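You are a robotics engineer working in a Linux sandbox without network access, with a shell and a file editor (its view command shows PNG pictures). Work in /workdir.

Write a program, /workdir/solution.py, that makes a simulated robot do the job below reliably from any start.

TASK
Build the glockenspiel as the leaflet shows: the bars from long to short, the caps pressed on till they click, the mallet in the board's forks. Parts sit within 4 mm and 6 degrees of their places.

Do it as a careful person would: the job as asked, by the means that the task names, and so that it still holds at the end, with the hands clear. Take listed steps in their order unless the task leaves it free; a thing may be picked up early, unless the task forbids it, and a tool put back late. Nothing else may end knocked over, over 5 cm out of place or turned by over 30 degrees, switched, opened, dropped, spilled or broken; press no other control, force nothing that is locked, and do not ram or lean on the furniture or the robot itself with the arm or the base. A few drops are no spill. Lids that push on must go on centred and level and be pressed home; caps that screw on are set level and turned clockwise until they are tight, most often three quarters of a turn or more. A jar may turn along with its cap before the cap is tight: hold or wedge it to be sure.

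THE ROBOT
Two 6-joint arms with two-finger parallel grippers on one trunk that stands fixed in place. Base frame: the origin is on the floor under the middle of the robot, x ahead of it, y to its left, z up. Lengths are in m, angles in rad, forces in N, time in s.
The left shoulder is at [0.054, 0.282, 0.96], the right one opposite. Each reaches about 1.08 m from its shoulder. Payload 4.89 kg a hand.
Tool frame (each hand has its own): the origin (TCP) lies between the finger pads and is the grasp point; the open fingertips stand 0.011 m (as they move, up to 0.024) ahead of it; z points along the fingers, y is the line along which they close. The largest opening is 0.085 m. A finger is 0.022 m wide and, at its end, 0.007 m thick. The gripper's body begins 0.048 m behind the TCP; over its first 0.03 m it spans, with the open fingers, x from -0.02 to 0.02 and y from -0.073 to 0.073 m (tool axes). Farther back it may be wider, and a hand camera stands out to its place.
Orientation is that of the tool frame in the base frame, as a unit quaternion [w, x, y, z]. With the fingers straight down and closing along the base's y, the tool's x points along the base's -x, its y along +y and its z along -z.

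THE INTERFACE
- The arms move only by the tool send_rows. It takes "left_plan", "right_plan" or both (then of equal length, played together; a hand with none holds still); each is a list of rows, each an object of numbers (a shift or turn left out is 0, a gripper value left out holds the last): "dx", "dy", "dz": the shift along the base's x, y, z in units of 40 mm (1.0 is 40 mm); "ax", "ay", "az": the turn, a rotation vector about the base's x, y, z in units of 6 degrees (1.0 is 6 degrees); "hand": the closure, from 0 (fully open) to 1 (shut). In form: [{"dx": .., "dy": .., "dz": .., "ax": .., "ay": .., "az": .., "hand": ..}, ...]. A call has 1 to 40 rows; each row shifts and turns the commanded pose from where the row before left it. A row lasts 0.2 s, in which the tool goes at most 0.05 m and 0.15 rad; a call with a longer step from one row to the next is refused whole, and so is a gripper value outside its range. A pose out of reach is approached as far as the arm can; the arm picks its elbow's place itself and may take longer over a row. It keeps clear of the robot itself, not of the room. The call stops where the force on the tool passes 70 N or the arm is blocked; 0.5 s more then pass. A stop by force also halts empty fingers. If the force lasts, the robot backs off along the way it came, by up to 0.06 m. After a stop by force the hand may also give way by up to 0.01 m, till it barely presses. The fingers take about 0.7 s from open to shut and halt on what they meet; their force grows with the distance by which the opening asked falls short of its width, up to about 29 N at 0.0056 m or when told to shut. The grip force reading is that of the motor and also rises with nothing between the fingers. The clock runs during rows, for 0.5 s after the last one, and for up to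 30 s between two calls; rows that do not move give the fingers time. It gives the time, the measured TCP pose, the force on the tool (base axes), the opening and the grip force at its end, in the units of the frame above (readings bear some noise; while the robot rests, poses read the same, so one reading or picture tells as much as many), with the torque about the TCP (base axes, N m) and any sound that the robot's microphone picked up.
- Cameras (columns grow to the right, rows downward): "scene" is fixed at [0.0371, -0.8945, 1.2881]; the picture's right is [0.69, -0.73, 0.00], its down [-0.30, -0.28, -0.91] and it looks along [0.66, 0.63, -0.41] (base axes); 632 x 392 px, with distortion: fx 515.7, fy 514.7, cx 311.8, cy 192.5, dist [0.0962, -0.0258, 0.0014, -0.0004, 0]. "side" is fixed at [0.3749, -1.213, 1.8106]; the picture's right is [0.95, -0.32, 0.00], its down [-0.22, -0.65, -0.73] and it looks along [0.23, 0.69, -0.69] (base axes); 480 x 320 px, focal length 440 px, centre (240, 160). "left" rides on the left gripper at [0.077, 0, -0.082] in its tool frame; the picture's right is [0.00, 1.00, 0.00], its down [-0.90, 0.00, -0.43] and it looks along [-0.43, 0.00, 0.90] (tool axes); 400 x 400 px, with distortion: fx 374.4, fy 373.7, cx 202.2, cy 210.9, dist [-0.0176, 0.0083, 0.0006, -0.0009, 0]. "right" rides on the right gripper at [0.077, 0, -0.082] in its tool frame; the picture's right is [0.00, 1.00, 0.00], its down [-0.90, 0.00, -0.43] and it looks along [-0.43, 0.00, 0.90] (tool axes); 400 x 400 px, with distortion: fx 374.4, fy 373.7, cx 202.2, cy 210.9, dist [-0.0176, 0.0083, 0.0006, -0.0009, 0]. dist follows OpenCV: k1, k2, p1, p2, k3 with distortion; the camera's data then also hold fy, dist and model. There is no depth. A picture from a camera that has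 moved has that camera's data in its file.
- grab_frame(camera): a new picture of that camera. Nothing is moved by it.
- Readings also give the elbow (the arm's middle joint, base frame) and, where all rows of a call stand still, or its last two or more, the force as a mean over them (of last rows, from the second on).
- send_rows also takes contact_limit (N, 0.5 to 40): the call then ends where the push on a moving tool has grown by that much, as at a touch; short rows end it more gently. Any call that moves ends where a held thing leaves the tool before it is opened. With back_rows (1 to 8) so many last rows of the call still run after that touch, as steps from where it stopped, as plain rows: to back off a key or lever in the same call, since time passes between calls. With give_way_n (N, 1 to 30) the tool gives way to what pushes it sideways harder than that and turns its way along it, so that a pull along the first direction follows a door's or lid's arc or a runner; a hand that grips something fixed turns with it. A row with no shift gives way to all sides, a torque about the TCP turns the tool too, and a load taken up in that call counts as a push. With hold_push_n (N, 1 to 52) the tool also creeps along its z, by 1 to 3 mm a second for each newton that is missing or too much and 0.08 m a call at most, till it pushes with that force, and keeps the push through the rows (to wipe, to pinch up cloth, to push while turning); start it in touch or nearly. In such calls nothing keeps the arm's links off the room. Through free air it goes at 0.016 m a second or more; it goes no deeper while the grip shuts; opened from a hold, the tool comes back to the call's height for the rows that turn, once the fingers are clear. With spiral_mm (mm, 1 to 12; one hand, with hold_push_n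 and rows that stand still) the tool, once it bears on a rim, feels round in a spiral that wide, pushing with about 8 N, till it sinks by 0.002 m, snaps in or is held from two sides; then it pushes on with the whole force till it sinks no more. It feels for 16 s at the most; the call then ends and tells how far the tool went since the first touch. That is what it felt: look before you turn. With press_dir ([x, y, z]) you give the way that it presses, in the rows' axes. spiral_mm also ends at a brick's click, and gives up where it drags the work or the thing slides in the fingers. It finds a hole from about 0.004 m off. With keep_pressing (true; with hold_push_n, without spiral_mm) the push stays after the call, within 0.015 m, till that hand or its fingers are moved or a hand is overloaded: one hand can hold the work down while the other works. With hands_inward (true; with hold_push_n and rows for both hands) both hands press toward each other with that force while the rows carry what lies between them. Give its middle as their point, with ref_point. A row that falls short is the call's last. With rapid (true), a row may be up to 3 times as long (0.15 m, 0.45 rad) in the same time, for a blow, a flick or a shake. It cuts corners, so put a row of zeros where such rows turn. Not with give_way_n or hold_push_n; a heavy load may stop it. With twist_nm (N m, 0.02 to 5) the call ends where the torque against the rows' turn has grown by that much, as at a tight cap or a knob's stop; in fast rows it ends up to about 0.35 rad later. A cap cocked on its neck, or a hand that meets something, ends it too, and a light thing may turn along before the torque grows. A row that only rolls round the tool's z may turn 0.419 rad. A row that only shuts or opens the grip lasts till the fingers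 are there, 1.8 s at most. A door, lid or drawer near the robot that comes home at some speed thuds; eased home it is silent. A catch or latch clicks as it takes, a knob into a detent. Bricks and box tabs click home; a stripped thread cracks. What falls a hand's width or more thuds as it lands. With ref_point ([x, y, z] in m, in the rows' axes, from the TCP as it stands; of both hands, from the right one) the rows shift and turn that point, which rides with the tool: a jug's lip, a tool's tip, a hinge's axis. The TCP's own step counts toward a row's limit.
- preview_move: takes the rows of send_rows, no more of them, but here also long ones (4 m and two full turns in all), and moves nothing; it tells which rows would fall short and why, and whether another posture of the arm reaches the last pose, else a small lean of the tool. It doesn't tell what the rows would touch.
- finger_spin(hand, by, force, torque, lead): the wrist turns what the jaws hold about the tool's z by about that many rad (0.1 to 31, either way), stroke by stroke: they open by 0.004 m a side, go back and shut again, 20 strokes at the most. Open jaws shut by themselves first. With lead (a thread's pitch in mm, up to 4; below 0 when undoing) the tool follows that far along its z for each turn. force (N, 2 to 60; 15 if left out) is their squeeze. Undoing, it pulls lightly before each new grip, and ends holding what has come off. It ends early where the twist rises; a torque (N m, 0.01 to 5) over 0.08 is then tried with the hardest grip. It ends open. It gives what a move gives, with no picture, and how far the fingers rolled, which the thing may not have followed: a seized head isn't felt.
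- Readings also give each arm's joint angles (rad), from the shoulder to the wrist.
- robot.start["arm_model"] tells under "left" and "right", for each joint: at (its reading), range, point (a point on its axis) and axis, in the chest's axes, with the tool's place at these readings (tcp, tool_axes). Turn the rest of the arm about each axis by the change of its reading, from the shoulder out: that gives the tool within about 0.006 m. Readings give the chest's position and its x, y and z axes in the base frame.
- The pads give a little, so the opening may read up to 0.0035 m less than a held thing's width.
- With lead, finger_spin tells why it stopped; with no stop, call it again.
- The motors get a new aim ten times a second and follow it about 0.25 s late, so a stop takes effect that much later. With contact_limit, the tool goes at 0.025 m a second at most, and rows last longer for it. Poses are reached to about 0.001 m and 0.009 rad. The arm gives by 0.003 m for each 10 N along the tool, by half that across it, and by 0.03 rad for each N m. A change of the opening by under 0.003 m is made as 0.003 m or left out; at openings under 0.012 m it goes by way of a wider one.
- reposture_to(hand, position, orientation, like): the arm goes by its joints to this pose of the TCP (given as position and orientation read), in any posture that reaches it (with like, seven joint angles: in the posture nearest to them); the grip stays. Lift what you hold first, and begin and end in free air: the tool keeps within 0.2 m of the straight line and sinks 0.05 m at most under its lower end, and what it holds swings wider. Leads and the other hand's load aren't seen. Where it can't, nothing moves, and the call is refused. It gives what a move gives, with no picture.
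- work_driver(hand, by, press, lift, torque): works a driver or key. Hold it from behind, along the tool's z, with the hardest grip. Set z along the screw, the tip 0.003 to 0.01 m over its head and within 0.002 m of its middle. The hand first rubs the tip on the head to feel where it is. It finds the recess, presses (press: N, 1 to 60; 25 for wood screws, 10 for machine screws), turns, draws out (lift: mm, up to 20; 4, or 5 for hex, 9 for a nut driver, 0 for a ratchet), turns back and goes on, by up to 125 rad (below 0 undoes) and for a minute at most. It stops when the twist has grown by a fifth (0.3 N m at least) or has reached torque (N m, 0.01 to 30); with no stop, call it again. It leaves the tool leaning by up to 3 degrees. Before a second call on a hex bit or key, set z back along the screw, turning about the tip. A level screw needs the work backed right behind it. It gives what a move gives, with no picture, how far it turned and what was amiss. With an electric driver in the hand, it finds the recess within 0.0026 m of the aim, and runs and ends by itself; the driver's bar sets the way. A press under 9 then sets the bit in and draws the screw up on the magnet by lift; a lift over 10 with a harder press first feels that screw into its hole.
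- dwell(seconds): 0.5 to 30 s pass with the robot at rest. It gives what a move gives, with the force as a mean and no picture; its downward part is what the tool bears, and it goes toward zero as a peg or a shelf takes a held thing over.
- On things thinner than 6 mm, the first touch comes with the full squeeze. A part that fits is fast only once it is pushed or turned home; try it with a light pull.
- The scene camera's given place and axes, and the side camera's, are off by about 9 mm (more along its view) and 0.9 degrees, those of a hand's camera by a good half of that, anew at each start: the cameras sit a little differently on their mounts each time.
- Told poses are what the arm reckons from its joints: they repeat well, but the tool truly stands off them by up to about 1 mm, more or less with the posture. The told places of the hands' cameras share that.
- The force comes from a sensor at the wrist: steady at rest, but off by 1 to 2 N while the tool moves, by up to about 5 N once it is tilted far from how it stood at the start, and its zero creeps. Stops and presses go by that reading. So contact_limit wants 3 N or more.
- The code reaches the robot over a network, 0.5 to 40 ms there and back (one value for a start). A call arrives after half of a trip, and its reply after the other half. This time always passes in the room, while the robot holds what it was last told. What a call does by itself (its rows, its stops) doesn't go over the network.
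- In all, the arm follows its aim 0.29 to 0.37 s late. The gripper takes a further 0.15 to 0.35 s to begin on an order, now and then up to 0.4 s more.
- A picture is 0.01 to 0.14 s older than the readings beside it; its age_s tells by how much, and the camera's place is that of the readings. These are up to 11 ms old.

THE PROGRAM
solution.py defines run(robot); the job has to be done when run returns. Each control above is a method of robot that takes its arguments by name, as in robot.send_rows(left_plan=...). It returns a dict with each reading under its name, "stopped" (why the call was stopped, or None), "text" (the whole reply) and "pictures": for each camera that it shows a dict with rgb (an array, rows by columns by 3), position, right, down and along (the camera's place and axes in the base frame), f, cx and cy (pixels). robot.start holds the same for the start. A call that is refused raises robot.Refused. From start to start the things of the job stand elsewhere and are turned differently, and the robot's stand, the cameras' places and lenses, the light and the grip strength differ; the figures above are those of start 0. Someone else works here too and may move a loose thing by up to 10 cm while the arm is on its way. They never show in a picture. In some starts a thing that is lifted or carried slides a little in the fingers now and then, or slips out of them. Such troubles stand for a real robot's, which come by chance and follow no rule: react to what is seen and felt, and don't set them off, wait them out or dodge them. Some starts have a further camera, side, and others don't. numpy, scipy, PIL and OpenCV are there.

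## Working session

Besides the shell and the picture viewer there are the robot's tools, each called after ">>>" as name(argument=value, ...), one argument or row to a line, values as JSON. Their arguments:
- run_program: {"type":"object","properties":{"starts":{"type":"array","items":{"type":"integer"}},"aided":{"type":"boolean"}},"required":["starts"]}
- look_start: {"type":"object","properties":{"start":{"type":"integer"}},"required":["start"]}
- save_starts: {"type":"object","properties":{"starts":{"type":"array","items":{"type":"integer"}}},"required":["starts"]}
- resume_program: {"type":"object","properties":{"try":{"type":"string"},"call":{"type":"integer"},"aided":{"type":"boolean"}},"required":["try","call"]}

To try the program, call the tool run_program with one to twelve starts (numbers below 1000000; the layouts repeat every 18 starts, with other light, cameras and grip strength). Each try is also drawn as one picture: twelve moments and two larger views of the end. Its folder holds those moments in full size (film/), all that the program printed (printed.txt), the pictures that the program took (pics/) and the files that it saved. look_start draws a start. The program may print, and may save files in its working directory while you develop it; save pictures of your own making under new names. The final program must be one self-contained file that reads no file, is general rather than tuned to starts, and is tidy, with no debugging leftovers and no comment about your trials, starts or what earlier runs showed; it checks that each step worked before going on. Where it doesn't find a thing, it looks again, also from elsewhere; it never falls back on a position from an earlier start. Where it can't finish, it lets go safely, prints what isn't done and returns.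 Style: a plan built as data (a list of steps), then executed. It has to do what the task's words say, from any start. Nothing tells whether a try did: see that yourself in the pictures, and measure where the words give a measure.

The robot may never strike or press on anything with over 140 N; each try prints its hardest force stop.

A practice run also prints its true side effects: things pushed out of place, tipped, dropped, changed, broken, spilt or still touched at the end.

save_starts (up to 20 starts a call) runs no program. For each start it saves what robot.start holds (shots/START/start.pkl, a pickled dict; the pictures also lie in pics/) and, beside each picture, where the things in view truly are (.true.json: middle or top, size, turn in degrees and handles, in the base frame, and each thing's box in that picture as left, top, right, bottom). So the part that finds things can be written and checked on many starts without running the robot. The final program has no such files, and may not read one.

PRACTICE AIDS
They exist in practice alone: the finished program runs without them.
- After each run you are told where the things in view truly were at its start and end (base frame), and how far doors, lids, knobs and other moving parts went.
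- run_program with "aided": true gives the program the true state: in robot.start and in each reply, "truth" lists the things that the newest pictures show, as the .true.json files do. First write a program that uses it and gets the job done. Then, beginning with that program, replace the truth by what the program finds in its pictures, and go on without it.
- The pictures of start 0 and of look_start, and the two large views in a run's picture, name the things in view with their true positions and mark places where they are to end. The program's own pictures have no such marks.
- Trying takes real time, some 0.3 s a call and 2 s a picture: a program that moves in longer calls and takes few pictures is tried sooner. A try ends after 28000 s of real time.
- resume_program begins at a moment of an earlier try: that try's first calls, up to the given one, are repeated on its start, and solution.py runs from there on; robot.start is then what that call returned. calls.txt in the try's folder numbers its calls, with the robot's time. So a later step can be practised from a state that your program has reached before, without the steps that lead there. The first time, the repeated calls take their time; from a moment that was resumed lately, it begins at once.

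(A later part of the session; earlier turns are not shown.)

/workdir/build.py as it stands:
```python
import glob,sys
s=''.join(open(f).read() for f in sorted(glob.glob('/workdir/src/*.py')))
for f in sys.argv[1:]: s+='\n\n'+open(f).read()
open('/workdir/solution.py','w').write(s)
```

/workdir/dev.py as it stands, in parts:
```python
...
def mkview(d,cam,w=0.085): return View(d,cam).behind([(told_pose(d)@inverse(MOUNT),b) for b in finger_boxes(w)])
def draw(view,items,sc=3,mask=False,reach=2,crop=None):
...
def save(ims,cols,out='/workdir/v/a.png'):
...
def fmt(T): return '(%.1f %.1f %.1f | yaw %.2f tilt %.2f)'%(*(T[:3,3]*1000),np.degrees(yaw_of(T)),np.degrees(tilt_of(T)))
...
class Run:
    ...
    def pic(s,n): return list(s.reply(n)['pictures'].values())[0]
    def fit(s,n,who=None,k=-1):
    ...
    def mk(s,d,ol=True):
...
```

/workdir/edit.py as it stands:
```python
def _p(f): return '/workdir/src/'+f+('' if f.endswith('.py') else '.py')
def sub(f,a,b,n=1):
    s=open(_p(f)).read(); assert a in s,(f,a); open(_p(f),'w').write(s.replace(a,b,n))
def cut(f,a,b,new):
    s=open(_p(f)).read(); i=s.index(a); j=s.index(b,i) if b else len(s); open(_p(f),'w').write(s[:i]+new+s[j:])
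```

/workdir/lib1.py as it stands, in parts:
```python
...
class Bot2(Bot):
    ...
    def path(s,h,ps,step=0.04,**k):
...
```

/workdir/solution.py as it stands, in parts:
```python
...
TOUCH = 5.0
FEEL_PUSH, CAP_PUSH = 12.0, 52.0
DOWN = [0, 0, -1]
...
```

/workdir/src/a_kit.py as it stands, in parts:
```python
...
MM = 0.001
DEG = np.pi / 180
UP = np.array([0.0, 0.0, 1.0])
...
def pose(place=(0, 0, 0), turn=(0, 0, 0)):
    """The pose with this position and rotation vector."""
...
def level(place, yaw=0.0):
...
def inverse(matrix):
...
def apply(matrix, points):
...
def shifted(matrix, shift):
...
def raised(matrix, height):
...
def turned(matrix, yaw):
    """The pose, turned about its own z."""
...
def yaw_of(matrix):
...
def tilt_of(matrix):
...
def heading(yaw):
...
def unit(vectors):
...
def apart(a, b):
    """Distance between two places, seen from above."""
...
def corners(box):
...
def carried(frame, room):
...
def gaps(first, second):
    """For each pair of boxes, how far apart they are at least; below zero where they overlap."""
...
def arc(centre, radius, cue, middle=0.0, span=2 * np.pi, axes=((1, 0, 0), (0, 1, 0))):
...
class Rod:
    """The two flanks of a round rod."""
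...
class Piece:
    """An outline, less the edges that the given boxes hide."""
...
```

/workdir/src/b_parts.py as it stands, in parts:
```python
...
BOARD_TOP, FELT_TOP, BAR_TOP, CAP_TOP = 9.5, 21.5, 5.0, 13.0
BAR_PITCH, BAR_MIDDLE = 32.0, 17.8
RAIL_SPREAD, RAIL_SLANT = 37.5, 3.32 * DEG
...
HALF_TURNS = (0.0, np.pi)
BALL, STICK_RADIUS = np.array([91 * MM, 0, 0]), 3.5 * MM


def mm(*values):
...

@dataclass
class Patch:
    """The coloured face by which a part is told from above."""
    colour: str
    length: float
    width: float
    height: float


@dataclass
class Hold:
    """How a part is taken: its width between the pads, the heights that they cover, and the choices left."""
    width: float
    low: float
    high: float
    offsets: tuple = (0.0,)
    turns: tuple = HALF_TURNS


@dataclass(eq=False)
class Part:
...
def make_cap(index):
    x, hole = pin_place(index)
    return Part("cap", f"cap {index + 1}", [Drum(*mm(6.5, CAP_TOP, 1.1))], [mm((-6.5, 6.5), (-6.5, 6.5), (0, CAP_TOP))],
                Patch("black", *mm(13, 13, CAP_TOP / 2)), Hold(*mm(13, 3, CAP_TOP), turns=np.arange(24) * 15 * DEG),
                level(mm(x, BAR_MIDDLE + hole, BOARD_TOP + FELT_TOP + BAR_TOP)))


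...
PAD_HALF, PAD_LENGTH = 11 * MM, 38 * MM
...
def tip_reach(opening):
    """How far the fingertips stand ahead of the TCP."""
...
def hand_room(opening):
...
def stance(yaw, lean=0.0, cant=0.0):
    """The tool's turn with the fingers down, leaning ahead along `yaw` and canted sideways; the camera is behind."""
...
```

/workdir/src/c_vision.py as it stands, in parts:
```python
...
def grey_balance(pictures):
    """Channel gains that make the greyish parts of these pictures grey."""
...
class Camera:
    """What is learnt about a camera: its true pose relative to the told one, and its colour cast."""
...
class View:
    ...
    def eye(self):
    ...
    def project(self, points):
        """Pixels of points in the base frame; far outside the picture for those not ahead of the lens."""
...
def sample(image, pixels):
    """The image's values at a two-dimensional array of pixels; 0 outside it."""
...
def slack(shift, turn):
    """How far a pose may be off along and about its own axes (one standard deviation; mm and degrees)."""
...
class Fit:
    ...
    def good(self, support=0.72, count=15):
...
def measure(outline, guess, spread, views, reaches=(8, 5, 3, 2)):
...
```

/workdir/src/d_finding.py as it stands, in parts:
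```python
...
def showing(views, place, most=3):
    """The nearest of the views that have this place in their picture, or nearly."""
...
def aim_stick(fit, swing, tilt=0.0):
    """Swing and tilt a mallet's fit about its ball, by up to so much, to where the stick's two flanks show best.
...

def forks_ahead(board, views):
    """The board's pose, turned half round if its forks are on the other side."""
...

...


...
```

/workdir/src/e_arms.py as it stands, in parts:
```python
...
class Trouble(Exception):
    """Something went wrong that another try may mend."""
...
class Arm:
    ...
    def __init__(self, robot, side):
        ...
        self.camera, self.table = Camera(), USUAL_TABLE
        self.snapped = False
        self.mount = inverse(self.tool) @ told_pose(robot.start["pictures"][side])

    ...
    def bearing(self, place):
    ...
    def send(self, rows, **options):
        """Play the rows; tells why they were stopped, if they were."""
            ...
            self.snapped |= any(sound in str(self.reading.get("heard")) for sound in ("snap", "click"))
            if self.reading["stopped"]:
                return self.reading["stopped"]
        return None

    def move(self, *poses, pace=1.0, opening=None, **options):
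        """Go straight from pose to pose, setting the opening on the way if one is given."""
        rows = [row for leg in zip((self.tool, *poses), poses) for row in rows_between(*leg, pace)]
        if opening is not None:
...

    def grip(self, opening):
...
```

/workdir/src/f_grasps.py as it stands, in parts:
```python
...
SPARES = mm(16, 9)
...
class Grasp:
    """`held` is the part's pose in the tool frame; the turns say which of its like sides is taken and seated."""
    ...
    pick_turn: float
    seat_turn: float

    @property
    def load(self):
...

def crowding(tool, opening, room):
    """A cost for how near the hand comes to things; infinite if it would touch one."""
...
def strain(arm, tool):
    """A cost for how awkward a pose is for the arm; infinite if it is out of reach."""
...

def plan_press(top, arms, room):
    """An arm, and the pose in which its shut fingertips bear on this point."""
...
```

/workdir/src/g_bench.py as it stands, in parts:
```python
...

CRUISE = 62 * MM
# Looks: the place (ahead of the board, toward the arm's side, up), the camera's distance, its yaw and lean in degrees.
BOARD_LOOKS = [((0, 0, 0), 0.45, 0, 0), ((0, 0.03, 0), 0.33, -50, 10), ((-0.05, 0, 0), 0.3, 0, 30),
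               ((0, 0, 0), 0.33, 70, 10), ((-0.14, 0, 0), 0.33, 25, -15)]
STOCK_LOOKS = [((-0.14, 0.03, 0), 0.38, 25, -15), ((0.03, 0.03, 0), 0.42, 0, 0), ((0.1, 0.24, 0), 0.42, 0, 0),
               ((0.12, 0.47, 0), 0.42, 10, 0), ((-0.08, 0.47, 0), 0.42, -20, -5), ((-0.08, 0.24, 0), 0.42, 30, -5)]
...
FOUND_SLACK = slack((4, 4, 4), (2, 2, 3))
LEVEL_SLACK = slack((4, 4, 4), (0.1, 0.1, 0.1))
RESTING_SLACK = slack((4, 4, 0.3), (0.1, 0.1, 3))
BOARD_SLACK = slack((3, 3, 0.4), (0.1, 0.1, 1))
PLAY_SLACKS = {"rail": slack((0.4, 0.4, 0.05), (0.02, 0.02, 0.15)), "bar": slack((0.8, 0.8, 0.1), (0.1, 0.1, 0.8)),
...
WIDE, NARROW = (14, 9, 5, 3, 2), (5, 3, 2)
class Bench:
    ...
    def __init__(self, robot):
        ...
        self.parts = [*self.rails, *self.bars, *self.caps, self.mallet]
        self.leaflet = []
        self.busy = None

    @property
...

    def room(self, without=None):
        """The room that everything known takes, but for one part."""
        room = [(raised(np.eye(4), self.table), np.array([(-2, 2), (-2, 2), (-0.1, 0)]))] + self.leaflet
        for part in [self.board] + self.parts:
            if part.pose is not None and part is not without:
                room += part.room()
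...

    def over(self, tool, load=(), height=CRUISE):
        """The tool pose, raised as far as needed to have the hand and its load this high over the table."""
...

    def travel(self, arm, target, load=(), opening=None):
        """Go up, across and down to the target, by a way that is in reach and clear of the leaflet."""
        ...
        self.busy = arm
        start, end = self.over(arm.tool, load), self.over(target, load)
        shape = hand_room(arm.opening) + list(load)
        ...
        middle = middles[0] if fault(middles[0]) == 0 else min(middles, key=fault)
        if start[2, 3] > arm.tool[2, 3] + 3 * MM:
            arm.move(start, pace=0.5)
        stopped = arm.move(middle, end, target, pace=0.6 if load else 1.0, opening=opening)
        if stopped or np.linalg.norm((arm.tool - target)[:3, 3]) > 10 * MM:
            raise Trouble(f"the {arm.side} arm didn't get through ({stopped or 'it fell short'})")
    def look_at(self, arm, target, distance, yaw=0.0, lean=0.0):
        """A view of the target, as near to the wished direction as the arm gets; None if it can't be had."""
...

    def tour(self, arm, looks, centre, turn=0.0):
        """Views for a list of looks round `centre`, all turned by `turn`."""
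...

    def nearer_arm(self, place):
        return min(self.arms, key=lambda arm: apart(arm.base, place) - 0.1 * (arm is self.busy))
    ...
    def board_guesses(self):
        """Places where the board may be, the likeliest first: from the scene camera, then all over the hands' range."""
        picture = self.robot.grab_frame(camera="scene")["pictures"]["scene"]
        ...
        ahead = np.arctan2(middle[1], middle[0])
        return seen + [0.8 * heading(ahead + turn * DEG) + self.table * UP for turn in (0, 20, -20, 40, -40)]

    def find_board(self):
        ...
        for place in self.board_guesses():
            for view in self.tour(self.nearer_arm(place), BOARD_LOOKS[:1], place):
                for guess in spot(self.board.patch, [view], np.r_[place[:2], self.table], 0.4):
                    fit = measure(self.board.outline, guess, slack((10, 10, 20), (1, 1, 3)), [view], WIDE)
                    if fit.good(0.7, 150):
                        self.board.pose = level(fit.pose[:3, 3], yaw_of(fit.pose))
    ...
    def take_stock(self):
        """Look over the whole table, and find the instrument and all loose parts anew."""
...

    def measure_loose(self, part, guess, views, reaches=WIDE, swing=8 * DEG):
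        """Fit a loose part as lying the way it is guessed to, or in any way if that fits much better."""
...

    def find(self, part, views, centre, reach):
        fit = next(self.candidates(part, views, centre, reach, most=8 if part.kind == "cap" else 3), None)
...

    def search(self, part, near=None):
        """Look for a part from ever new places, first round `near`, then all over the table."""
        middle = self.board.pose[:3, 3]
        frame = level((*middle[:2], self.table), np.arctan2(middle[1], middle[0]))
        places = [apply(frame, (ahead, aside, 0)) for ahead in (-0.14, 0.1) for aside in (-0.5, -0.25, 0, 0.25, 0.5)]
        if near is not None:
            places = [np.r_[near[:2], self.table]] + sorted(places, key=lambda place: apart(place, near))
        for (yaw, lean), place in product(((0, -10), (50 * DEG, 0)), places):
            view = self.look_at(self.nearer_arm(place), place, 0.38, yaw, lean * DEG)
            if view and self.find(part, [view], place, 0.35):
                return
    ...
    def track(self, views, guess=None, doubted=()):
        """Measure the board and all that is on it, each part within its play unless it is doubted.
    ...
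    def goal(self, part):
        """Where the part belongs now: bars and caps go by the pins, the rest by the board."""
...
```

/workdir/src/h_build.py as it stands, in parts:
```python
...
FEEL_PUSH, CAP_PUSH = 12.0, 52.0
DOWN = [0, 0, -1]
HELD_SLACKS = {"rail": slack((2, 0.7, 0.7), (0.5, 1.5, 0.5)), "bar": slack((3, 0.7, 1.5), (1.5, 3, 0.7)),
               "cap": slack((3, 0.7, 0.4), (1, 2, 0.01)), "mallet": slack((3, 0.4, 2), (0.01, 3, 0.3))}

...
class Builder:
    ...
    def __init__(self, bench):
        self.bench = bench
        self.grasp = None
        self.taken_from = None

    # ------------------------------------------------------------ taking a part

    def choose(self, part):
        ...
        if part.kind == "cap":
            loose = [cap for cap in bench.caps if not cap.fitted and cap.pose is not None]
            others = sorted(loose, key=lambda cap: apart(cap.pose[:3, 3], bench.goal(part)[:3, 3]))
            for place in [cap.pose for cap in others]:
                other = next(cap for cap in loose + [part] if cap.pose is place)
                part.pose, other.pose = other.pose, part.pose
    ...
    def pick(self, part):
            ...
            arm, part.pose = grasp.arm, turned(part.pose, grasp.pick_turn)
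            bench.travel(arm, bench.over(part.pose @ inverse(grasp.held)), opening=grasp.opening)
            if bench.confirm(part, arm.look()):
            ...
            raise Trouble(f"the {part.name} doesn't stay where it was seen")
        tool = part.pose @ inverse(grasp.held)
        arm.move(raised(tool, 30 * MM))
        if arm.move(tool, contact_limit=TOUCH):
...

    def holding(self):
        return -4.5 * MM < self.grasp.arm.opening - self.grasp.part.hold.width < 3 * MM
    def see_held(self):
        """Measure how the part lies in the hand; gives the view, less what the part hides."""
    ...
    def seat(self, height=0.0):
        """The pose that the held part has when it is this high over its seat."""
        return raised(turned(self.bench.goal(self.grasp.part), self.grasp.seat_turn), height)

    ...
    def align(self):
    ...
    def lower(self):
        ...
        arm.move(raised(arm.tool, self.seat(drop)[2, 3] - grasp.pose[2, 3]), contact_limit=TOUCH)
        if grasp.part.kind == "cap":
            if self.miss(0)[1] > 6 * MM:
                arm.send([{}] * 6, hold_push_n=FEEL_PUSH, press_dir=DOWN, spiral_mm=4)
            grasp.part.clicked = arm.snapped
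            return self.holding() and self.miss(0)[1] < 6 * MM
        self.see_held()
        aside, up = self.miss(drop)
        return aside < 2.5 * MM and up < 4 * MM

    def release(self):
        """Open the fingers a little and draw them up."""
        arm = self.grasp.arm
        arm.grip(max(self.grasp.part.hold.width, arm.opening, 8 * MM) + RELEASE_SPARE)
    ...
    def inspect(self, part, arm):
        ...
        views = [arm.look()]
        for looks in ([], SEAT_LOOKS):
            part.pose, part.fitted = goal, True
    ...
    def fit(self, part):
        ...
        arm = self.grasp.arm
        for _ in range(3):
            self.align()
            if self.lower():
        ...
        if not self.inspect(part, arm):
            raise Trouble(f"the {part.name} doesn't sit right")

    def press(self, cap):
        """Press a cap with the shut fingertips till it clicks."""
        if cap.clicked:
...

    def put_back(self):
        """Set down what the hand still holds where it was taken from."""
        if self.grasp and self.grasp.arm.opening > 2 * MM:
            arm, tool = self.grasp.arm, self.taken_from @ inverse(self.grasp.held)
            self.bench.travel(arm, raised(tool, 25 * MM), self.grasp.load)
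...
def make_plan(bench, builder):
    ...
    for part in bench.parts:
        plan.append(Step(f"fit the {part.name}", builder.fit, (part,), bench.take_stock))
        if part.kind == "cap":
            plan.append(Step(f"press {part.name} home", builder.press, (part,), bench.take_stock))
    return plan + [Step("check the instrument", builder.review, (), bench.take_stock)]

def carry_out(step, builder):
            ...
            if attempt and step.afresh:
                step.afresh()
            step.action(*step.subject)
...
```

View /workdir/runs/020_start6/film.png

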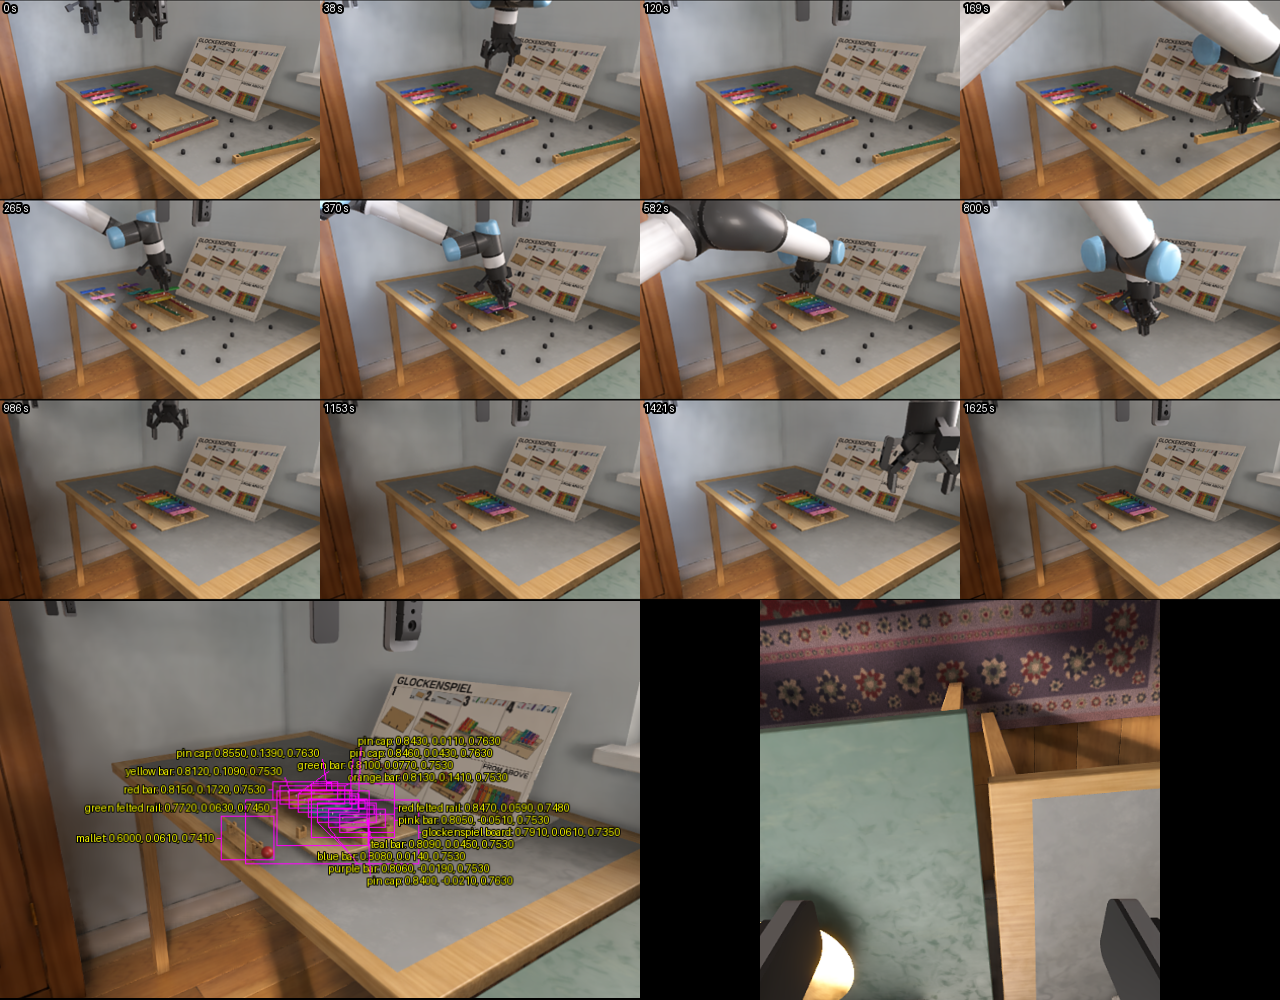

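```bash
cd /workdir; grep "^plan cap\|TROUBLE\|confirm cap 8" runs/020_start6/log.txt | cut -c1-140; cat > /tmp/t3.py <<'E'
import sys; sys.path.insert(0,'/workdir')
from dev import *
ims=[]
R=Run('020_start6')
for n in (305,307,312,314):
    v=mkview(R.pic(n),Camera()); items=[]
    try: f=R.fit(n,'see_held',0); v=f.views[0]; items=[(f.outline,f.pose)]
    except IndexError: pass
    try:
        t=R.fit(n,'track'); items+=[(t.outline,t.pose)]+t.kids; v=t.views[-1]
    except IndexError: pass
    ims.append(draw(v,items,sc=2,reach=0,crop=(80,60,320,400)))
save(ims,4,'/workdir/v/b.png')
E
python3 /tmp/t3.py
```

```text
plan cap 1 (892.9 -124.0 719.4|y0.0 t0.0) right lean 25 cant -0 x -5 open 29 turns 0 135 0.3s
TROUBLE #270 the right arm didn't get through (stopped in row 4 (right hand): the held thing left the tool; the commanded pose is now the me
plan cap 1 (944.2 -74.9 719.4|y-0.0 t0.0) right lean 25 cant -0 x -5 open 29 turns 15 135 0.3s
TROUBLE #318 the cap 1 doesn't sit right
plan cap 1 (638.6 -57.7 719.4|y0.0 t0.0) left lean 5 cant -0 x -1 open 29 turns 330 75 0.2s
plan cap 2 (932.4 -174.5 719.4|y-0.0 t0.0) right lean 25 cant -0 x -5 open 29 turns 15 150 0.3s
plan cap 3 (845.1 -250.0 719.4|y0.0 t0.0) right lean 20 cant -0 x -5 open 29 turns 0 150 0.3s
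plan cap 4 (770.5 -285.6 719.4|y-0.0 t0.0) right lean 15 cant -0 x -4 open 29 turns 0 150 0.3s
plan cap 5 (998.9 -288.1 719.4|y0.0 t0.0) right lean 15 cant -0 x -4 open 29 turns 0 150 0.3s
plan cap 6 (695.6 -325.2 719.4|y0.0 t0.0) right lean 5 cant -0 x -1 open 29 turns 0 165 0.2s
plan cap 7 (643.2 -237.2 719.4|y0.0 t0.0) right lean 5 cant -0 x -1 open 29 turns 0 135 0.2s
plan cap 8 (966.7 -433.5 719.4|y0.0 t0.0) right lean 5 cant -0 x -1 open 29 turns 0 135 0.3s
  fit confirm cap 8 [546] (959.0 -436.0 719.4|y-0.1 t0.0) d (-7.70 -2.53 -0.03|0.00 -0.00 -0.06) sup 0.42 n13
plan cap 8 (576.4 -446.0 719.4|y-0.0 t0.0) right lean 5 cant -0 x -1 open 29 turns 345 135 0.2s
  fit confirm cap 8 [580] (582.3 -450.9 719.4|y-15.0 t0.0) d (7.00 -3.20 0.02|0.00 0.00 0.04) sup 0.19 n6
plan cap 8 (576.9 -446.1 719.4|y-0.0 t0.0) right lean 5 cant -0 x -1 open 29 turns 345 135 0.2s
  fit confirm cap 8 [610] (580.4 -450.9 719.4|y-15.0 t0.0) d (4.58 -3.74 0.02|0.00 0.00 0.01) sup 0.25 n8
plan cap 8 NONE (585.8 -15.2 719.4|y-0.0 t0.0)
plan cap 8 NONE (585.8 -15.2 719.4|y-0.0 t0.0)
TROUBLE #622 no hand gets at the cap 8
plan cap 8 (968.1 -433.9 719.4|y-0.0 t0.0) right lean 5 cant -0 x -1 open 29 turns 0 135 0.3s
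  fit confirm cap 8 [664] (959.7 -435.8 719.4|y-0.1 t0.0) d (-8.44 -1.90 -0.03|0.00 -0.00 -0.05) sup 0.37 n12
plan cap 8 (577.3 -446.2 719.4|y0.0 t0.0) right lean 5 cant -0 x -1 open 29 turns 345 135 0.2s
  fit confirm cap 8 [698] (581.6 -450.8 719.4|y-15.0 t0.0) d (5.37 -3.32 0.02|0.00 0.00 0.02) sup 0.29 n9
plan cap 8 (577.2 -445.8 719.4|y0.0 t0.0) right lean 5 cant -0 x -1 open 29 turns 345 135 0.2s
  fit confirm cap 8 [728] (583.3 -450.9 719.4|y-15.0 t0.0) d (7.25 -3.32 0.03|-0.00 0.00 0.01) sup 0.14 n5
plan cap 8 (578.0 -446.2 719.4|y-0.0 t0.0) right lean 5 cant -0 x -1 open 29 turns 345 135 0.2s
  fit confirm cap 8 [758] (581.9 -451.0 719.4|y-15.0 t0.0) d (5.06 -3.61 0.02|0.00 0.00 0.03) sup 0.25 n8
TROUBLE #779 the cap 8 doesn't stay where it was seen
plan cap 8 (577.4 -446.2 719.4|y-0.0 t0.0) right lean 5 cant -0 x -1 open 29 turns 345 135 0.2s
  fit confirm cap 8 [832] (584.6 -450.9 719.4|y-15.0 t0.0) d (8.09 -2.62 0.03|-0.00 0.00 -0.00) sup 0.14 n5
TROUBLE #879 the cap 8 is nowhere to be seen
plan cap 8 (577.5 -446.3 719.4|y0.0 t0.0) right lean 5 cant -0 x -1 open 29 turns 345 135 0.2s
  fit confirm cap 8 [932] (582.5 -451.0 719.4|y-15.0 t0.0) d (5.99 -3.26 0.02|-0.00 0.00 -0.00) sup 0.20 n7
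plan cap 8 (577.5 -446.3 719.4|y-0.0 t0.0) right lean 5 cant -0 x -1 open 29 turns 345 135 0.2s
  fit confirm cap 8 [962] (584.3 -450.6 719.4|y-15.0 t0.0) d (7.60 -2.38 0.03|-0.00 0.00 0.00) sup 0.14 n5
plan cap 8 (491.7 381.2 719.4|y-0.0 t0.0) left lean 10 cant -0 x -2 open 29 turns 15 15 0.3s
  fit confirm cap 8 [985] (489.9 380.2 719.4|y15.0 t0.0) d (-2.01 -0.57 -0.01|0.00 -0.00 0.00) sup 0.20 n5
plan cap 8 (577.6 -446.0 719.4|y0.0 t0.0) right lean 5 cant -0 x -1 open 29 turns 345 135 0.2s
  fit confirm cap 8 [1032] (582.9 -450.7 719.4|y-15.0 t0.0) d (6.29 -3.20 0.02|-0.00 0.00 -0.01) sup 0.17 n6
TROUBLE #1064 the cap 8 doesn't stay where it was seen
```

View /workdir/v/b.png

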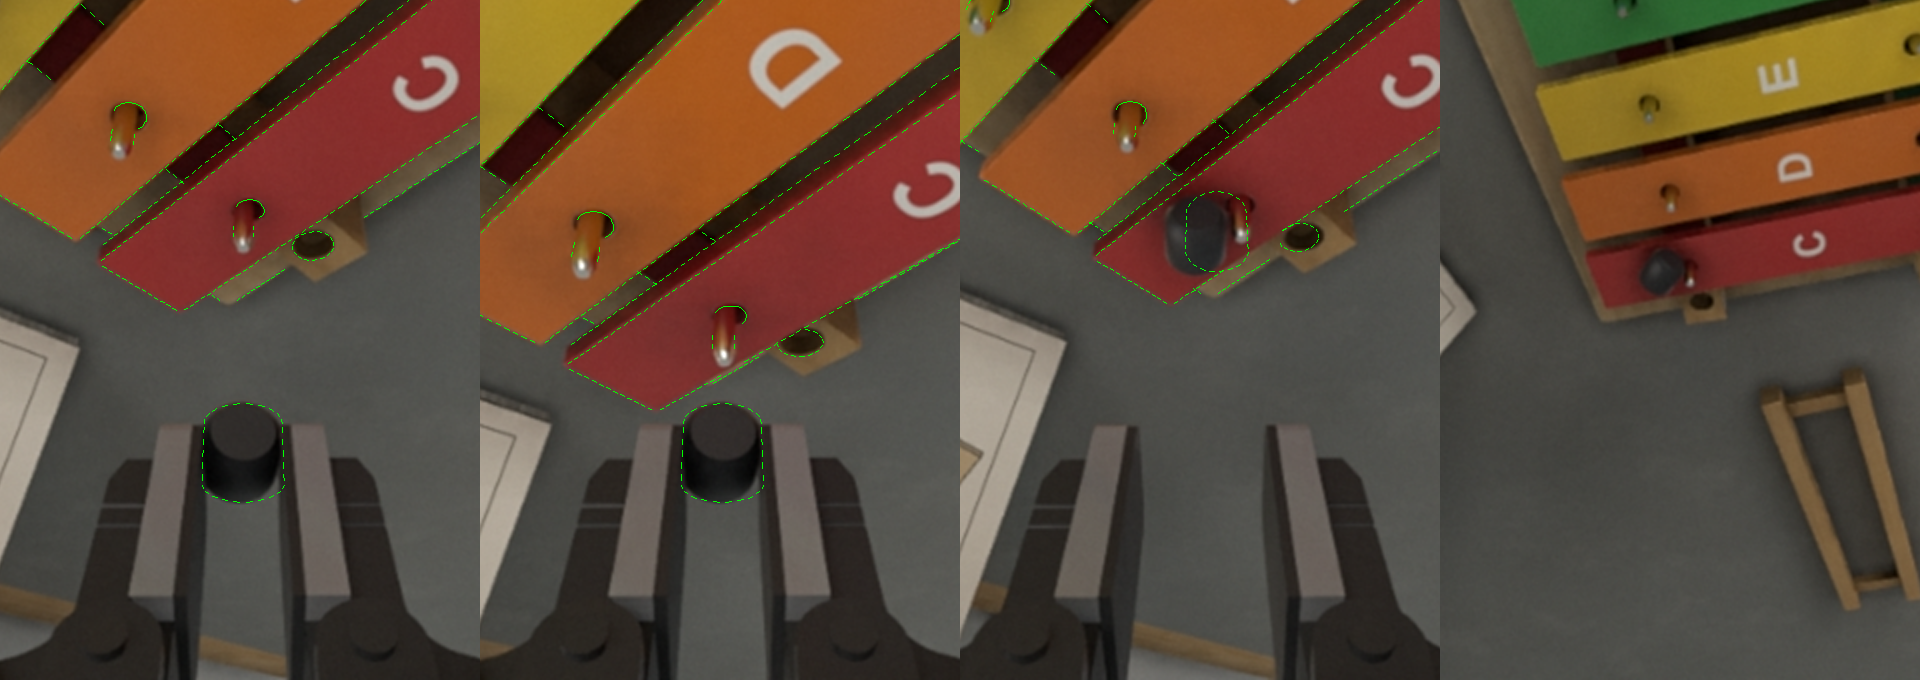

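```bash
cd /workdir
cat > /tmp/t3.py <<'E'
import sys; sys.path.insert(0,'/workdir')
from dev import *
ims=[]; seen=[]
R=Run('020_start6')
for d in R.fits:
    if d['who']=='candidates' and 'cap' in d['name'] and d['sup']>0.75 and d['n']>295 and (d['n']>530 or apart(d['pose'][:3,3],(.944,-.075,0))<.02):
        p=d['pose'][:3,3]
        if any(apart(p,q)<0.02 for q in seen): continue
        seen.append(p); f=R.mk(d); v=f.views[0]; c=v.project(p).astype(int); print(d['n'],fmt(d['pose']),'%.2f'%d['sup'],d['count'],len(f.views))
        ims.append(draw(v,[(f.outline,f.pose)],sc=4,reach=0,crop=(max(0,c[0]-30),max(0,c[1]-30),c[0]+30,c[1]+30)))
save(ims[:14],7,'/workdir/v/b.png')
E
python3 /tmp/t3.py
```

```text
296 (944.2 -74.9 719.4 | yaw -0.00 tilt 0.00) 0.86 51 3
544 (966.7 -433.5 719.4 | yaw 0.00 tilt 0.00) 0.83 26 1
560 (755.0 34.2 719.4 | yaw -0.00 tilt 0.00) 1.00 3 1
563 (878.7 146.1 719.4 | yaw -0.00 tilt 0.00) 0.79 4 1
576 (834.7 16.0 719.4 | yaw -0.00 tilt 0.00) 1.00 1 1
578 (576.4 -446.0 719.4 | yaw -0.00 tilt 0.00) 0.82 23 1
601 (492.6 379.0 719.4 | yaw -0.01 tilt 0.00) 0.77 13 1
622 (585.8 -15.2 719.4 | yaw -0.00 tilt 0.00) 0.82 23 1
648 (492.1 -60.6 719.4 | yaw 0.01 tilt 0.00) 0.76 31 2
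685 (942.7 786.5 719.4 | yaw -0.00 tilt 0.00) 1.00 6 1
700 (516.4 -444.9 719.4 | yaw 0.01 tilt 0.00) 0.79 21 1
726 (832.2 -443.4 719.4 | yaw 0.00 tilt 0.00) 0.76 22 1
732 (835.7 -669.7 719.4 | yaw 0.00 tilt 0.00) 1.00 5 1
751 (811.1 460.6 719.4 | yaw 0.00 tilt 0.00) 0.79 18 1
864 (740.7 -446.1 719.4 | yaw 0.00 tilt 0.00) 0.77 18 1
879 (811.4 483.3 719.4 | yaw 0.00 tilt 0.00) 0.76 17 1
```

View /workdir/v/b.png

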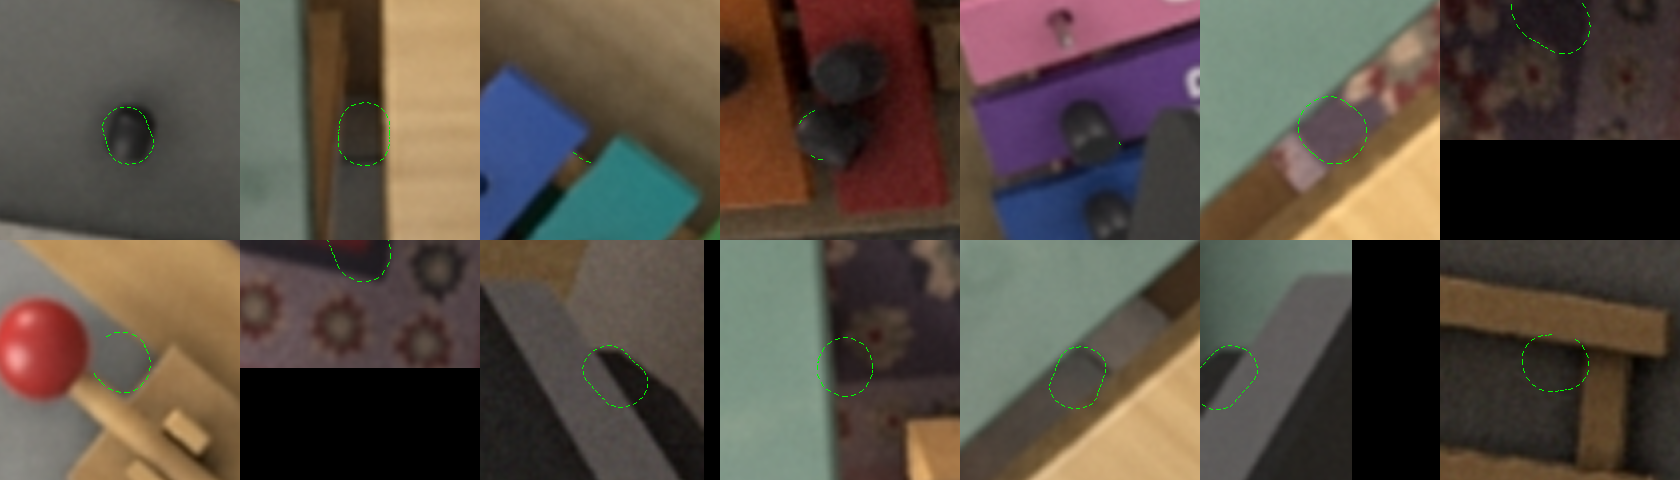

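```bash
cd /workdir; python3 - <<'E'
from edit import *
cut('a_kit','''@dataclass
class Drum''','''@dataclass
class Ball''','''@dataclass
class Drum:
    """The silhouette of a dark cylinder with rounded edges. An end that faces the eye may be lit."""
    radius: float
    height: float
    rounding: float

    def edges(self, eye):
        low, high = UP * self.rounding, UP * (self.height - self.rounding)
        yield from Rod(low, high, self.radius, "dark").edges(eye)
        for end, out in ((low, -UP), (high, UP)):
            facing = (eye - end) @ out > 0
            middle = np.arctan2(eye[1], eye[0]) + np.pi * facing
            points, along, outward, cue = arc(end, self.radius - self.rounding, "any" if facing else "dark", middle, np.pi)
            normals = unit(np.cross(along, eye - points))
            normals *= np.sign(np.sum(normals * (outward + out), axis=1))[:, None]
            yield points + self.rounding * normals, along, normals, cue


''')
sub('b_parts','Drum(*mm(6.5, CAP_TOP, 1.1))','Drum(*mm(6.5, CAP_TOP, 1.7))')
sub('b_parts','''level(mm(x, BAR_MIDDLE + hole, BOARD_TOP + FELT_TOP + BAR_TOP)))
''','''level(mm(x, BAR_MIDDLE + hole, BARS_TOP)), mm(0, BOARD_TOP, BARS_TOP))


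def tipped(cap_pose, angle):
    """A cap's pose, turned about the y axis through its middle."""
    return cap_pose @ pose(CAP_MIDDLE, (0, angle, 0)) @ pose(-CAP_MIDDLE)
''')
sub('b_parts','BAR_PITCH, BAR_MIDDLE =','BARS_TOP = BOARD_TOP + FELT_TOP + BAR_TOP\nBAR_PITCH, BAR_MIDDLE =')
sub('b_parts','3.5 * MM\n','3.5 * MM\nCAP_MIDDLE = CAP_TOP / 2 * MM * UP\n')
sub('d_finding','def forks_ahead','''def hole_end(cap_pose, views):
    """A cap's pose, turned end for end if the views show its hole at the other end."""
    def hollowness(frame):
        values, weights = [0.0], [1e-9]
        for view in views:
            facing = unit(apply(inverse(frame), view.eye)) @ -UP
            inner, outer = (sample(view.cue("dark"), view.project(apply(frame, arc(0, radius, "")[0]))[None]).mean()
                            for radius in mm(1, 3.8))
            values.append(inner - outer)
            weights.append(max(0, facing - 0.25))
        return np.average(values, weights=weights), sum(weights)

    ends = [cap_pose, tipped(cap_pose, np.pi)]
    ends.sort(key=lambda frame: -hollowness(frame)[1])
    print("hollow", hollowness(ends[0]))
    return ends[0] if hollowness(ends[0])[0] > 0.3 else ends[1]


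def forks_ahead''')
# arms
sub('e_arms','''        self.snapped = False
''','''        self.snapped = self.bumped = False
''')
sub('e_arms','''            if self.reading["stopped"]:
''','''            if self.reading["stopped"]:
                self.bumped |= "passed its limit" in self.reading["stopped"]
''')
sub('e_arms','''        """Go straight from pose to pose, setting the opening on the way if one is given."""
''','''        """Go straight from pose to pose, setting the opening on the way if one is given; after a bump, by feel."""
        if self.bumped:
            options.setdefault("contact_limit", 15.0)
''')
# grasps
sub('f_grasps','''    seat_turn: float
''','''    seat_turn: float
    nudge: float = 0.0
''')
sub('f_grasps','def plan_press','''# A fallen cap is taken at one lean and set down at another; the difference tips it. Each pair has its cost.
TIPPINGS = [(-55, 35, 0), (35, -55, 5), (-45, 35, 10), (-40, 35, 20), (30, -45, 25),
            (0, 0, 200), (15, 15, 200), (30, 15, 200), (30, 30, 200)]


def plan_tipping(cap, spots, arms, room):
    """A grasp for a fallen cap, and the tool pose that sets it down on a spot about a quarter turn nearer to upright.

    Where no hand can do that, the cap is only moved, and comes to lie with its top toward the arm.
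    """
    middle, top = apply(cap.pose, CAP_MIDDLE), cap.pose[:3, 2]
    circle = np.arange(12) * 30 * DEG
    best_cost, best = np.inf, None
    for (first, second, cost), arm in product(TIPPINGS, arms):
        lean, opening = first * DEG, cap.hold.width + SPARES[0]
        aside = lean / (55 * DEG) * 5 * MM
        depth = (5.3 * MM - (PAD_HALF - abs(aside)) * abs(np.sin(lean))) / np.cos(lean)
        point = (aside, 0, tip_reach(cap.hold.width) - depth)
        yaws = circle if top[2] < -0.7 else np.arctan2(top[1], top[0]) + np.array(HALF_TURNS)
        for yaw in yaws:
            pick = shifted(stance(yaw, lean), middle - apply(stance(yaw, lean), point))
            held = inverse(pick) @ cap.pose
            rise = (stance(0, second * DEG) @ held)[2, 2] - top[2]
            pick_cost = cost + strain(arm, pick) + (np.inf if rise < -0.3 else 0)
            if pick_cost >= best_cost or (pick_cost := pick_cost + crowding(pick, opening, room)) >= best_cost:
                continue
            for spot, turn in product(spots, circle):
                drop = shifted(stance(turn, second * DEG), spot + CAP_MIDDLE - apply(stance(turn, second * DEG), point))
                drop = over(drop, arm.table + 1.5 * MM)
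                total = pick_cost + strain(arm, drop) + 40 * (1 + (drop @ held)[:3, 2] @ heading(arm.bearing(spot)))
                if total < best_cost and (total := total + crowding(drop, opening, room)) < best_cost:
                    best_cost, best = total, (Grasp(cap, arm, held, opening, 0.0, 0.0), drop)
    if best is None:
        raise Trouble("no hand gets at a fallen cap")
    return best


def plan_press''')
sub('f_grasps','def crowding','''def over(tool, height, load=()):
    """The tool pose, raised as far as needed to have the hand and its load at this height or above."""
    lowest = min(apply(frame, corners(box))[:, 2].min() for frame, box in carried(tool, hand_room(0) + list(load)))
    return raised(tool, max(0, height - lowest))


def crowding''')
# bench
cut('g_bench','    def over(self','    def travel','''    def aloft(self, tool, load=()):
        return over(tool, self.table + CRUISE, load)

''')
sub('g_bench','self.over(','self.aloft(',5); sub('h_build','bench.over(','bench.aloft(',5)
cut('g_bench','STOCK_LOOKS =','SEAT_LOOKS','''STOCK_LOOKS = [((-0.14, 0.03, 0), 0.38, 25, -15), ((0.03, 0.03, 0), 0.42, 0, 0), ((0.1, 0.22, 0), 0.42, 0, 0),
               ((0.12, 0.42, 0), 0.42, 10, 0), ((-0.08, 0.42, 0), 0.42, 10, -5), ((-0.08, 0.22, 0), 0.42, 30, -5)]
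CAP_LOOKS = [((0, 0, 0.01), 0.22, yaw, 15) for yaw in (-70, 0, 70)]
''')
sub('g_bench','CRUISE = 62 * MM\n','CRUISE = 62 * MM\nELBOW_ROOM = 0.65  # how far to either side of the board the room is taken to be free\n')
sub('g_bench','''BOARD_SLACK =''','''SIDE_SLACK = slack((0.5, 4, 4), (20, 0.1, 0.1))
BOARD_SLACK =''')
sub('g_bench','''        self.leaflet = []
        self.busy = None
''','''        self.leaflet, self.vacant, self.mirages = [], [], []
        self.busy = None
''')
sub('g_bench','''    def room(self, without=None):''','''    def facing(self, place):
        """The frame on the table under this place whose x points away from the robot."""
        return level((*place[:2], self.table), np.arctan2(place[1], place[0]))

    def room(self, without=None):''')
sub('g_bench','''        for part in [self.board] + self.parts:
            if part.pose is not None and part is not without:''','''        if self.board.pose is not None:
            frame = self.facing(self.board.pose[:3, 3])
            room += [(frame, np.array([(-2, 2), (side * ELBOW_ROOM, side * 2), (0, 2)])) for side in (-1, 1)]
        for part in [self.board] + self.parts:
            if part.pose is not None and part is not without:''')
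cut('g_bench','''        if start[2, 3] > arm.tool[2, 3] + 3 * MM:''','''        if stopped or np''','''        stopped = start[2, 3] > arm.tool[2, 3] + 3 * MM and arm.move(start, pace=0.5)
        stopped = stopped or arm.move(middle, end, target, pace=0.6 if load else 1.0, opening=opening)
        if stopped and "left the tool" in stopped:
            raise Trouble("it slipped out of the fingers")
''')
cut('g_bench','    def tour(','    def nearer_arm','''    def tour(self, arm, looks, centre):
        """Views for a list of looks round `centre`."""
        views = [self.look_at(arm, apply(self.facing(centre), np.multiply(place, (1, arm.sign, 1))), distance,
                              arm.sign * yaw * DEG, lean * DEG) for place, distance, yaw, lean in looks]
        return [view for view in views if view]

''')
sub('g_bench','from the scene camera, then all over the hands\' range."""','from the scene camera, then between the hands."""')
sub('g_bench','for turn in (0, 20, -20, 40, -40)]','for turn in (0, -10, 10, -20, 20)]')
sub('g_bench','''BOARD_LOOKS[:1], place):
''','''BOARD_LOOKS[:1], place):
                view.camera.gains = grey_balance([view.picture])
''')
sub('g_bench','fit.good(0.7, 150)','fit.good(0.72, 280)')
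sub('g_bench','''        middle = self.board.pose[:3, 3]
        frame = level((*middle[:2], self.table), np.arctan2(middle[1], middle[0]))
''','''        frame = self.facing(self.board.pose[:3, 3])
''')
sub('g_bench','for aside in (-0.5, -0.25, 0, 0.25, 0.5)]','for aside in (-0.4, -0.2, 0, 0.2, 0.4)]')
sub('g_bench','''            view = self.look_at(self.nearer_arm(place), place, 0.38, yaw, lean * DEG)
''','''            arm = self.nearer_arm(place)
            view = self.look_at(arm, place, 0.38, arm.sign * yaw * DEG, lean * DEG)
''')
sub('g_bench','((0, -10), (50 * DEG, 0))','((0, -10), (50, 0))')
cut('g_bench','    def measure_loose','    def find(','''    def measure_loose(self, part, guess, views, reaches=WIDE, swing=8 * DEG, fallen=False):
        """Fit a loose part as lying the way it is guessed to, or in another way if that fits much better."""
        others = self.room(without=part)[1:]

        def fit_from(start, spread):
            return measure([Piece(part.outline, carried(inverse(start), others))], start, spread, views, reaches)

        rest = min(self.table + np.array(part.rests), key=lambda height: abs(height - guess[2, 3]))
        if abs(rest - guess[2, 3]) < 3.5 * MM and tilt_of(guess) < 2 * DEG:
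            guess = level((*guess[:2, 3], rest), yaw_of(guess))
        fit = fit_from(guess, RESTING_SLACK)
        if part.kind != "cap" and not fit.good(0.9):
            free = fit_from(fit.pose, LEVEL_SLACK if part.kind == "mallet" else FOUND_SLACK)
            fit = free if free.support > fit.support + 0.1 else fit
        elif part.kind == "cap" and fallen and 0.45 < fit.support < 0.95:
            lying = max((fit_from(tipped(turned(fit.pose, yaw * DEG), np.pi / 2), SIDE_SLACK) for yaw in range(0, 180, 30)),
                        key=lambda fit: fit.support)
            fit = lying if lying.support > fit.support + 0.05 else fit
        if part.kind == "mallet" and fit.good(0.6):
            aim_stick(fit, swing)
        return fit

    def candidates(self, part, views, centre, reach, most):
        """Good fits of the part round `centre` where no other part is known to be, the best first."""
        others = [other for other in [self.board] + self.parts if other is not part and other.pose is not None]
        taken = [box for other in others for box in other.room()]
        fits = []
        for rest in part.rests:
            for guess in spot(part.patch, views, np.r_[centre[:2], self.table + rest], reach, most):
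                near = showing(views, guess[:3, 3])
                if part.kind == "cap":
                    borne = rest == 0 or gaps(part.room(raised(guess, -3 * MM)), taken).min() < 0
                    if near and borne and all(apart(guess[:3, 3], place) > 15 * MM for place in self.mirages):
                        fits.append(self.measure_loose(part, guess, near, NARROW, fallen=True))
                elif near and part.kind == "mallet":
                    fits.append(self.measure_loose(part, guess @ pose(-BALL), near, swing=np.pi))
                elif near:
                    fits.append(self.measure_loose(part, guess, near))
        for fit in sorted(fits, key=lambda fit: -fit.support * min(1, fit.count / 40) - 0.1 * (fit.slack is RESTING_SLACK)):
            if fit.good(0.8 if part.kind == "cap" else 0.72) and gaps(part.room(fit.pose), taken).min() > -4 * MM:
                taken += part.room(fit.pose)
                yield fit

''')
sub('g_bench','''    def search(self''','''    def examine(self, cap):
        """See from close by whether a cap is really there, and how it lies."""
        place = apply(cap.pose, CAP_MIDDLE)
        views = self.tour(self.nearer_arm(place), CAP_LOOKS, place)
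        if self.find(cap, views, place, 0.06):
            cap.pose = hole_end(cap.pose, views)
        else:
            self.mirages.append(place)

    def search(self''')
# builder
cut('h_build','''        tool = part.pose @ inverse(grasp.held)
        arm.move(raised''','''    def holding''','''        self.grab(grasp)
        self.see_held()

    def grab(self, grasp):
        """Go down on the part from above and shut the fingers on it."""
        arm, part = grasp.arm, grasp.part
        tool = part.pose @ inverse(grasp.held)
        arm.move(raised(tool, 30 * MM))
        if arm.move(tool, contact_limit=TOUCH):
            raise Trouble(f"the fingers met something on their way to the {part.name}")
        arm.grip(0.0)
        grasp.held = inverse(arm.tool) @ part.pose
        self.grasp, self.taken_from, part.pose = grasp, part.pose, None
        if not self.holding():
            self.release()
            raise Trouble(f"the fingers didn't shut on the {part.name}")

''')
sub('h_build','''            loose = [cap for cap in bench.caps if not cap.fitted and cap.pose is not None]
            others = sorted(loose, key=lambda cap: apart(cap.pose[:3, 3], bench.goal(part)[:3, 3]))''','''            if part.pose is None or tilt_of(part.pose) > 10 * DEG:
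                self.stand_up(part)
            loose = [cap for cap in bench.caps if not cap.fitted and cap.pose is not None]
            others = sorted(loose, key=lambda cap: apart(cap.pose[:3, 3], bench.goal(part)[:3, 3]))''')
sub('h_build','for cap in loose + [part] if','for cap in loose if')
sub('h_build','''        return raised(turned(self.bench.goal(self.grasp.part), self.grasp.seat_turn), height)''',
'''        grasp = self.grasp
        return raised(turned(self.bench.goal(grasp.part), grasp.seat_turn) @ pose((grasp.nudge, 0, 0)), height)''')
cut('h_build','''        if grasp.part.kind == "cap":
            if self.miss''','''    def release''','''        if grasp.part.kind == "cap":
            if self.miss(0)[1] > 6 * MM:
                arm.send([{}] * 6, hold_push_n=FEEL_PUSH, press_dir=DOWN, spiral_mm=3)
                self.bench.track([self.see_held()])
            grasp.part.clicked = arm.snapped
            aside, up = self.miss(0)
            return arm.snapped or (self.holding() and aside < 4.5 * MM and up < 6 * MM)
        self.see_held()
        aside, up = self.miss(drop)
        return aside < 2.5 * MM + abs(grasp.nudge) and up < 4 * MM

''')
sub('h_build','''        for _ in range(3):
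            self.align()''','''        for self.grasp.nudge in NUDGES:
            self.align()''')
sub('h_build','DOWN = [0, 0, -1]\n','DOWN = [0, 0, -1]\nNUDGES = mm(0, 0, 1.5, -1.5)  # along the held part, where the camera tells its place least well\n')
sub('h_build','''            raise Trouble(f"the {part.name} doesn't sit right")
''','''            raise Trouble(f"the {part.name} doesn't sit right")
        if part.kind in ("rail", "cap") and abs(self.taken_from[2, 3] - arm.table) < 3 * MM:
            self.bench.vacant.append(self.taken_from[:3, 3])
''')
sub('h_build','''    def put_back(self):''','''    def stand_up(self, cap):
        """Find a cap, and tip it over as often as it takes to have it stand on its hole."""
        bench = self.bench
        for _ in range(8):
            if cap.pose is None:
                bench.search(cap)
            bench.examine(cap)
            if cap.pose is not None and tilt_of(cap.pose) < 10 * DEG:
                return
            if cap.pose is not None:
                grasp, drop = plan_tipping(cap, bench.vacant, bench.arms, bench.room(without=cap))
                bench.travel(grasp.arm, bench.aloft(cap.pose @ inverse(grasp.held)), opening=grasp.opening)
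                self.grab(grasp)
                self.set_down(drop)
        raise Trouble("a fallen cap couldn't be stood up")

    def regroup(self, part=None):
        """Find everything anew, and see to the caps that don't stand where and as they stood."""
        bench = self.bench
        caps = [cap for cap in bench.caps if not cap.fitted]
        stood = [cap.pose[:3, 3] for cap in caps if cap is not part and cap.pose is not None]
        bench.take_stock()
        if part in caps:
            for cap in caps:
                if cap.pose is None or tilt_of(cap.pose) > 10 * DEG or all(apart(cap.pose[:3, 3], at) > 6 * MM for at in stood):
                    self.stand_up(cap)

    def set_down(self, tool):
        arm = self.grasp.arm
        self.bench.travel(arm, raised(tool, 25 * MM), self.grasp.load)
        arm.move(tool, contact_limit=TOUCH)
        self.grasp.part.pose = self.grasp.pose
        self.release()

    def put_back(self):''')
cut('h_build','''            arm, tool = self.grasp.arm, self.taken_from @''','''        self.grasp = None


# ---''','''            self.set_down(raised(self.taken_from @ inverse(self.grasp.held), -2 * MM))
''')
sub('h_build','(part,), bench.take_stock))','(part,), builder.regroup))',2)
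sub('h_build','(), bench.take_stock)]','(), builder.regroup)]')
sub('h_build','step.afresh()','step.afresh(*step.subject)')
E
cat mkresume.py d_resume.py; grep -n "STEP fit the cap" runs/020_start8/log.txt | head -3
```

```text
import sys,pickle,glob,os
d=glob.glob('/workdir/runs/%s*'%sys.argv[1])[0]; S=pickle.load(open(d+'/states.pkl','rb'))[sys.argv[2]]; st,rec=pickle.load(open(d+'/rec.pkl','rb'))
st=dict(st); st['pictures']={c:{k:v for k,v in p.items() if k!='rgb'} for c,p in st['pictures'].items()}
last=[r for n,k,r in rec[:S['n']] if n!='grab_frame'][-1]
open('/workdir/d_resume.py','w').write("""
_S,_ST,_LAST=_pk.loads(%r)
_mp=make_plan; _bi=Bench.__init__
def _binit(b,robot):
    robot.start=_ST; _bi(b,robot)
    for p,v in zip([b.board]+b.parts,_S['parts']): p.pose,p.fitted,p.clicked,p.rack_pose=(*v,None)[:4]
    for a,v in zip(b.arms,_S['arms']): a.camera.offset,a.camera.gains,a.table,a.base,a.mount=v; a.reading=_LAST
    b.leaflet=_S['leaflet']; b.busy=None if _S['busy'] is None else b.arms[_S['busy']]
Bench.__init__=_binit
def make_plan(*a):
    P=_mp(*a); W=[s.words for s in P]; k=W.index(%r); return P[k:k+%d]
"""%(pickle.dumps((S,st,last)),sys.argv[2],int(sys.argv[3]) if len(sys.argv)>3 else 99))
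os.system('cd /workdir && python3 build.py d_log.py d_resume.py'); print(os.path.basename(d),'call',S['n'])

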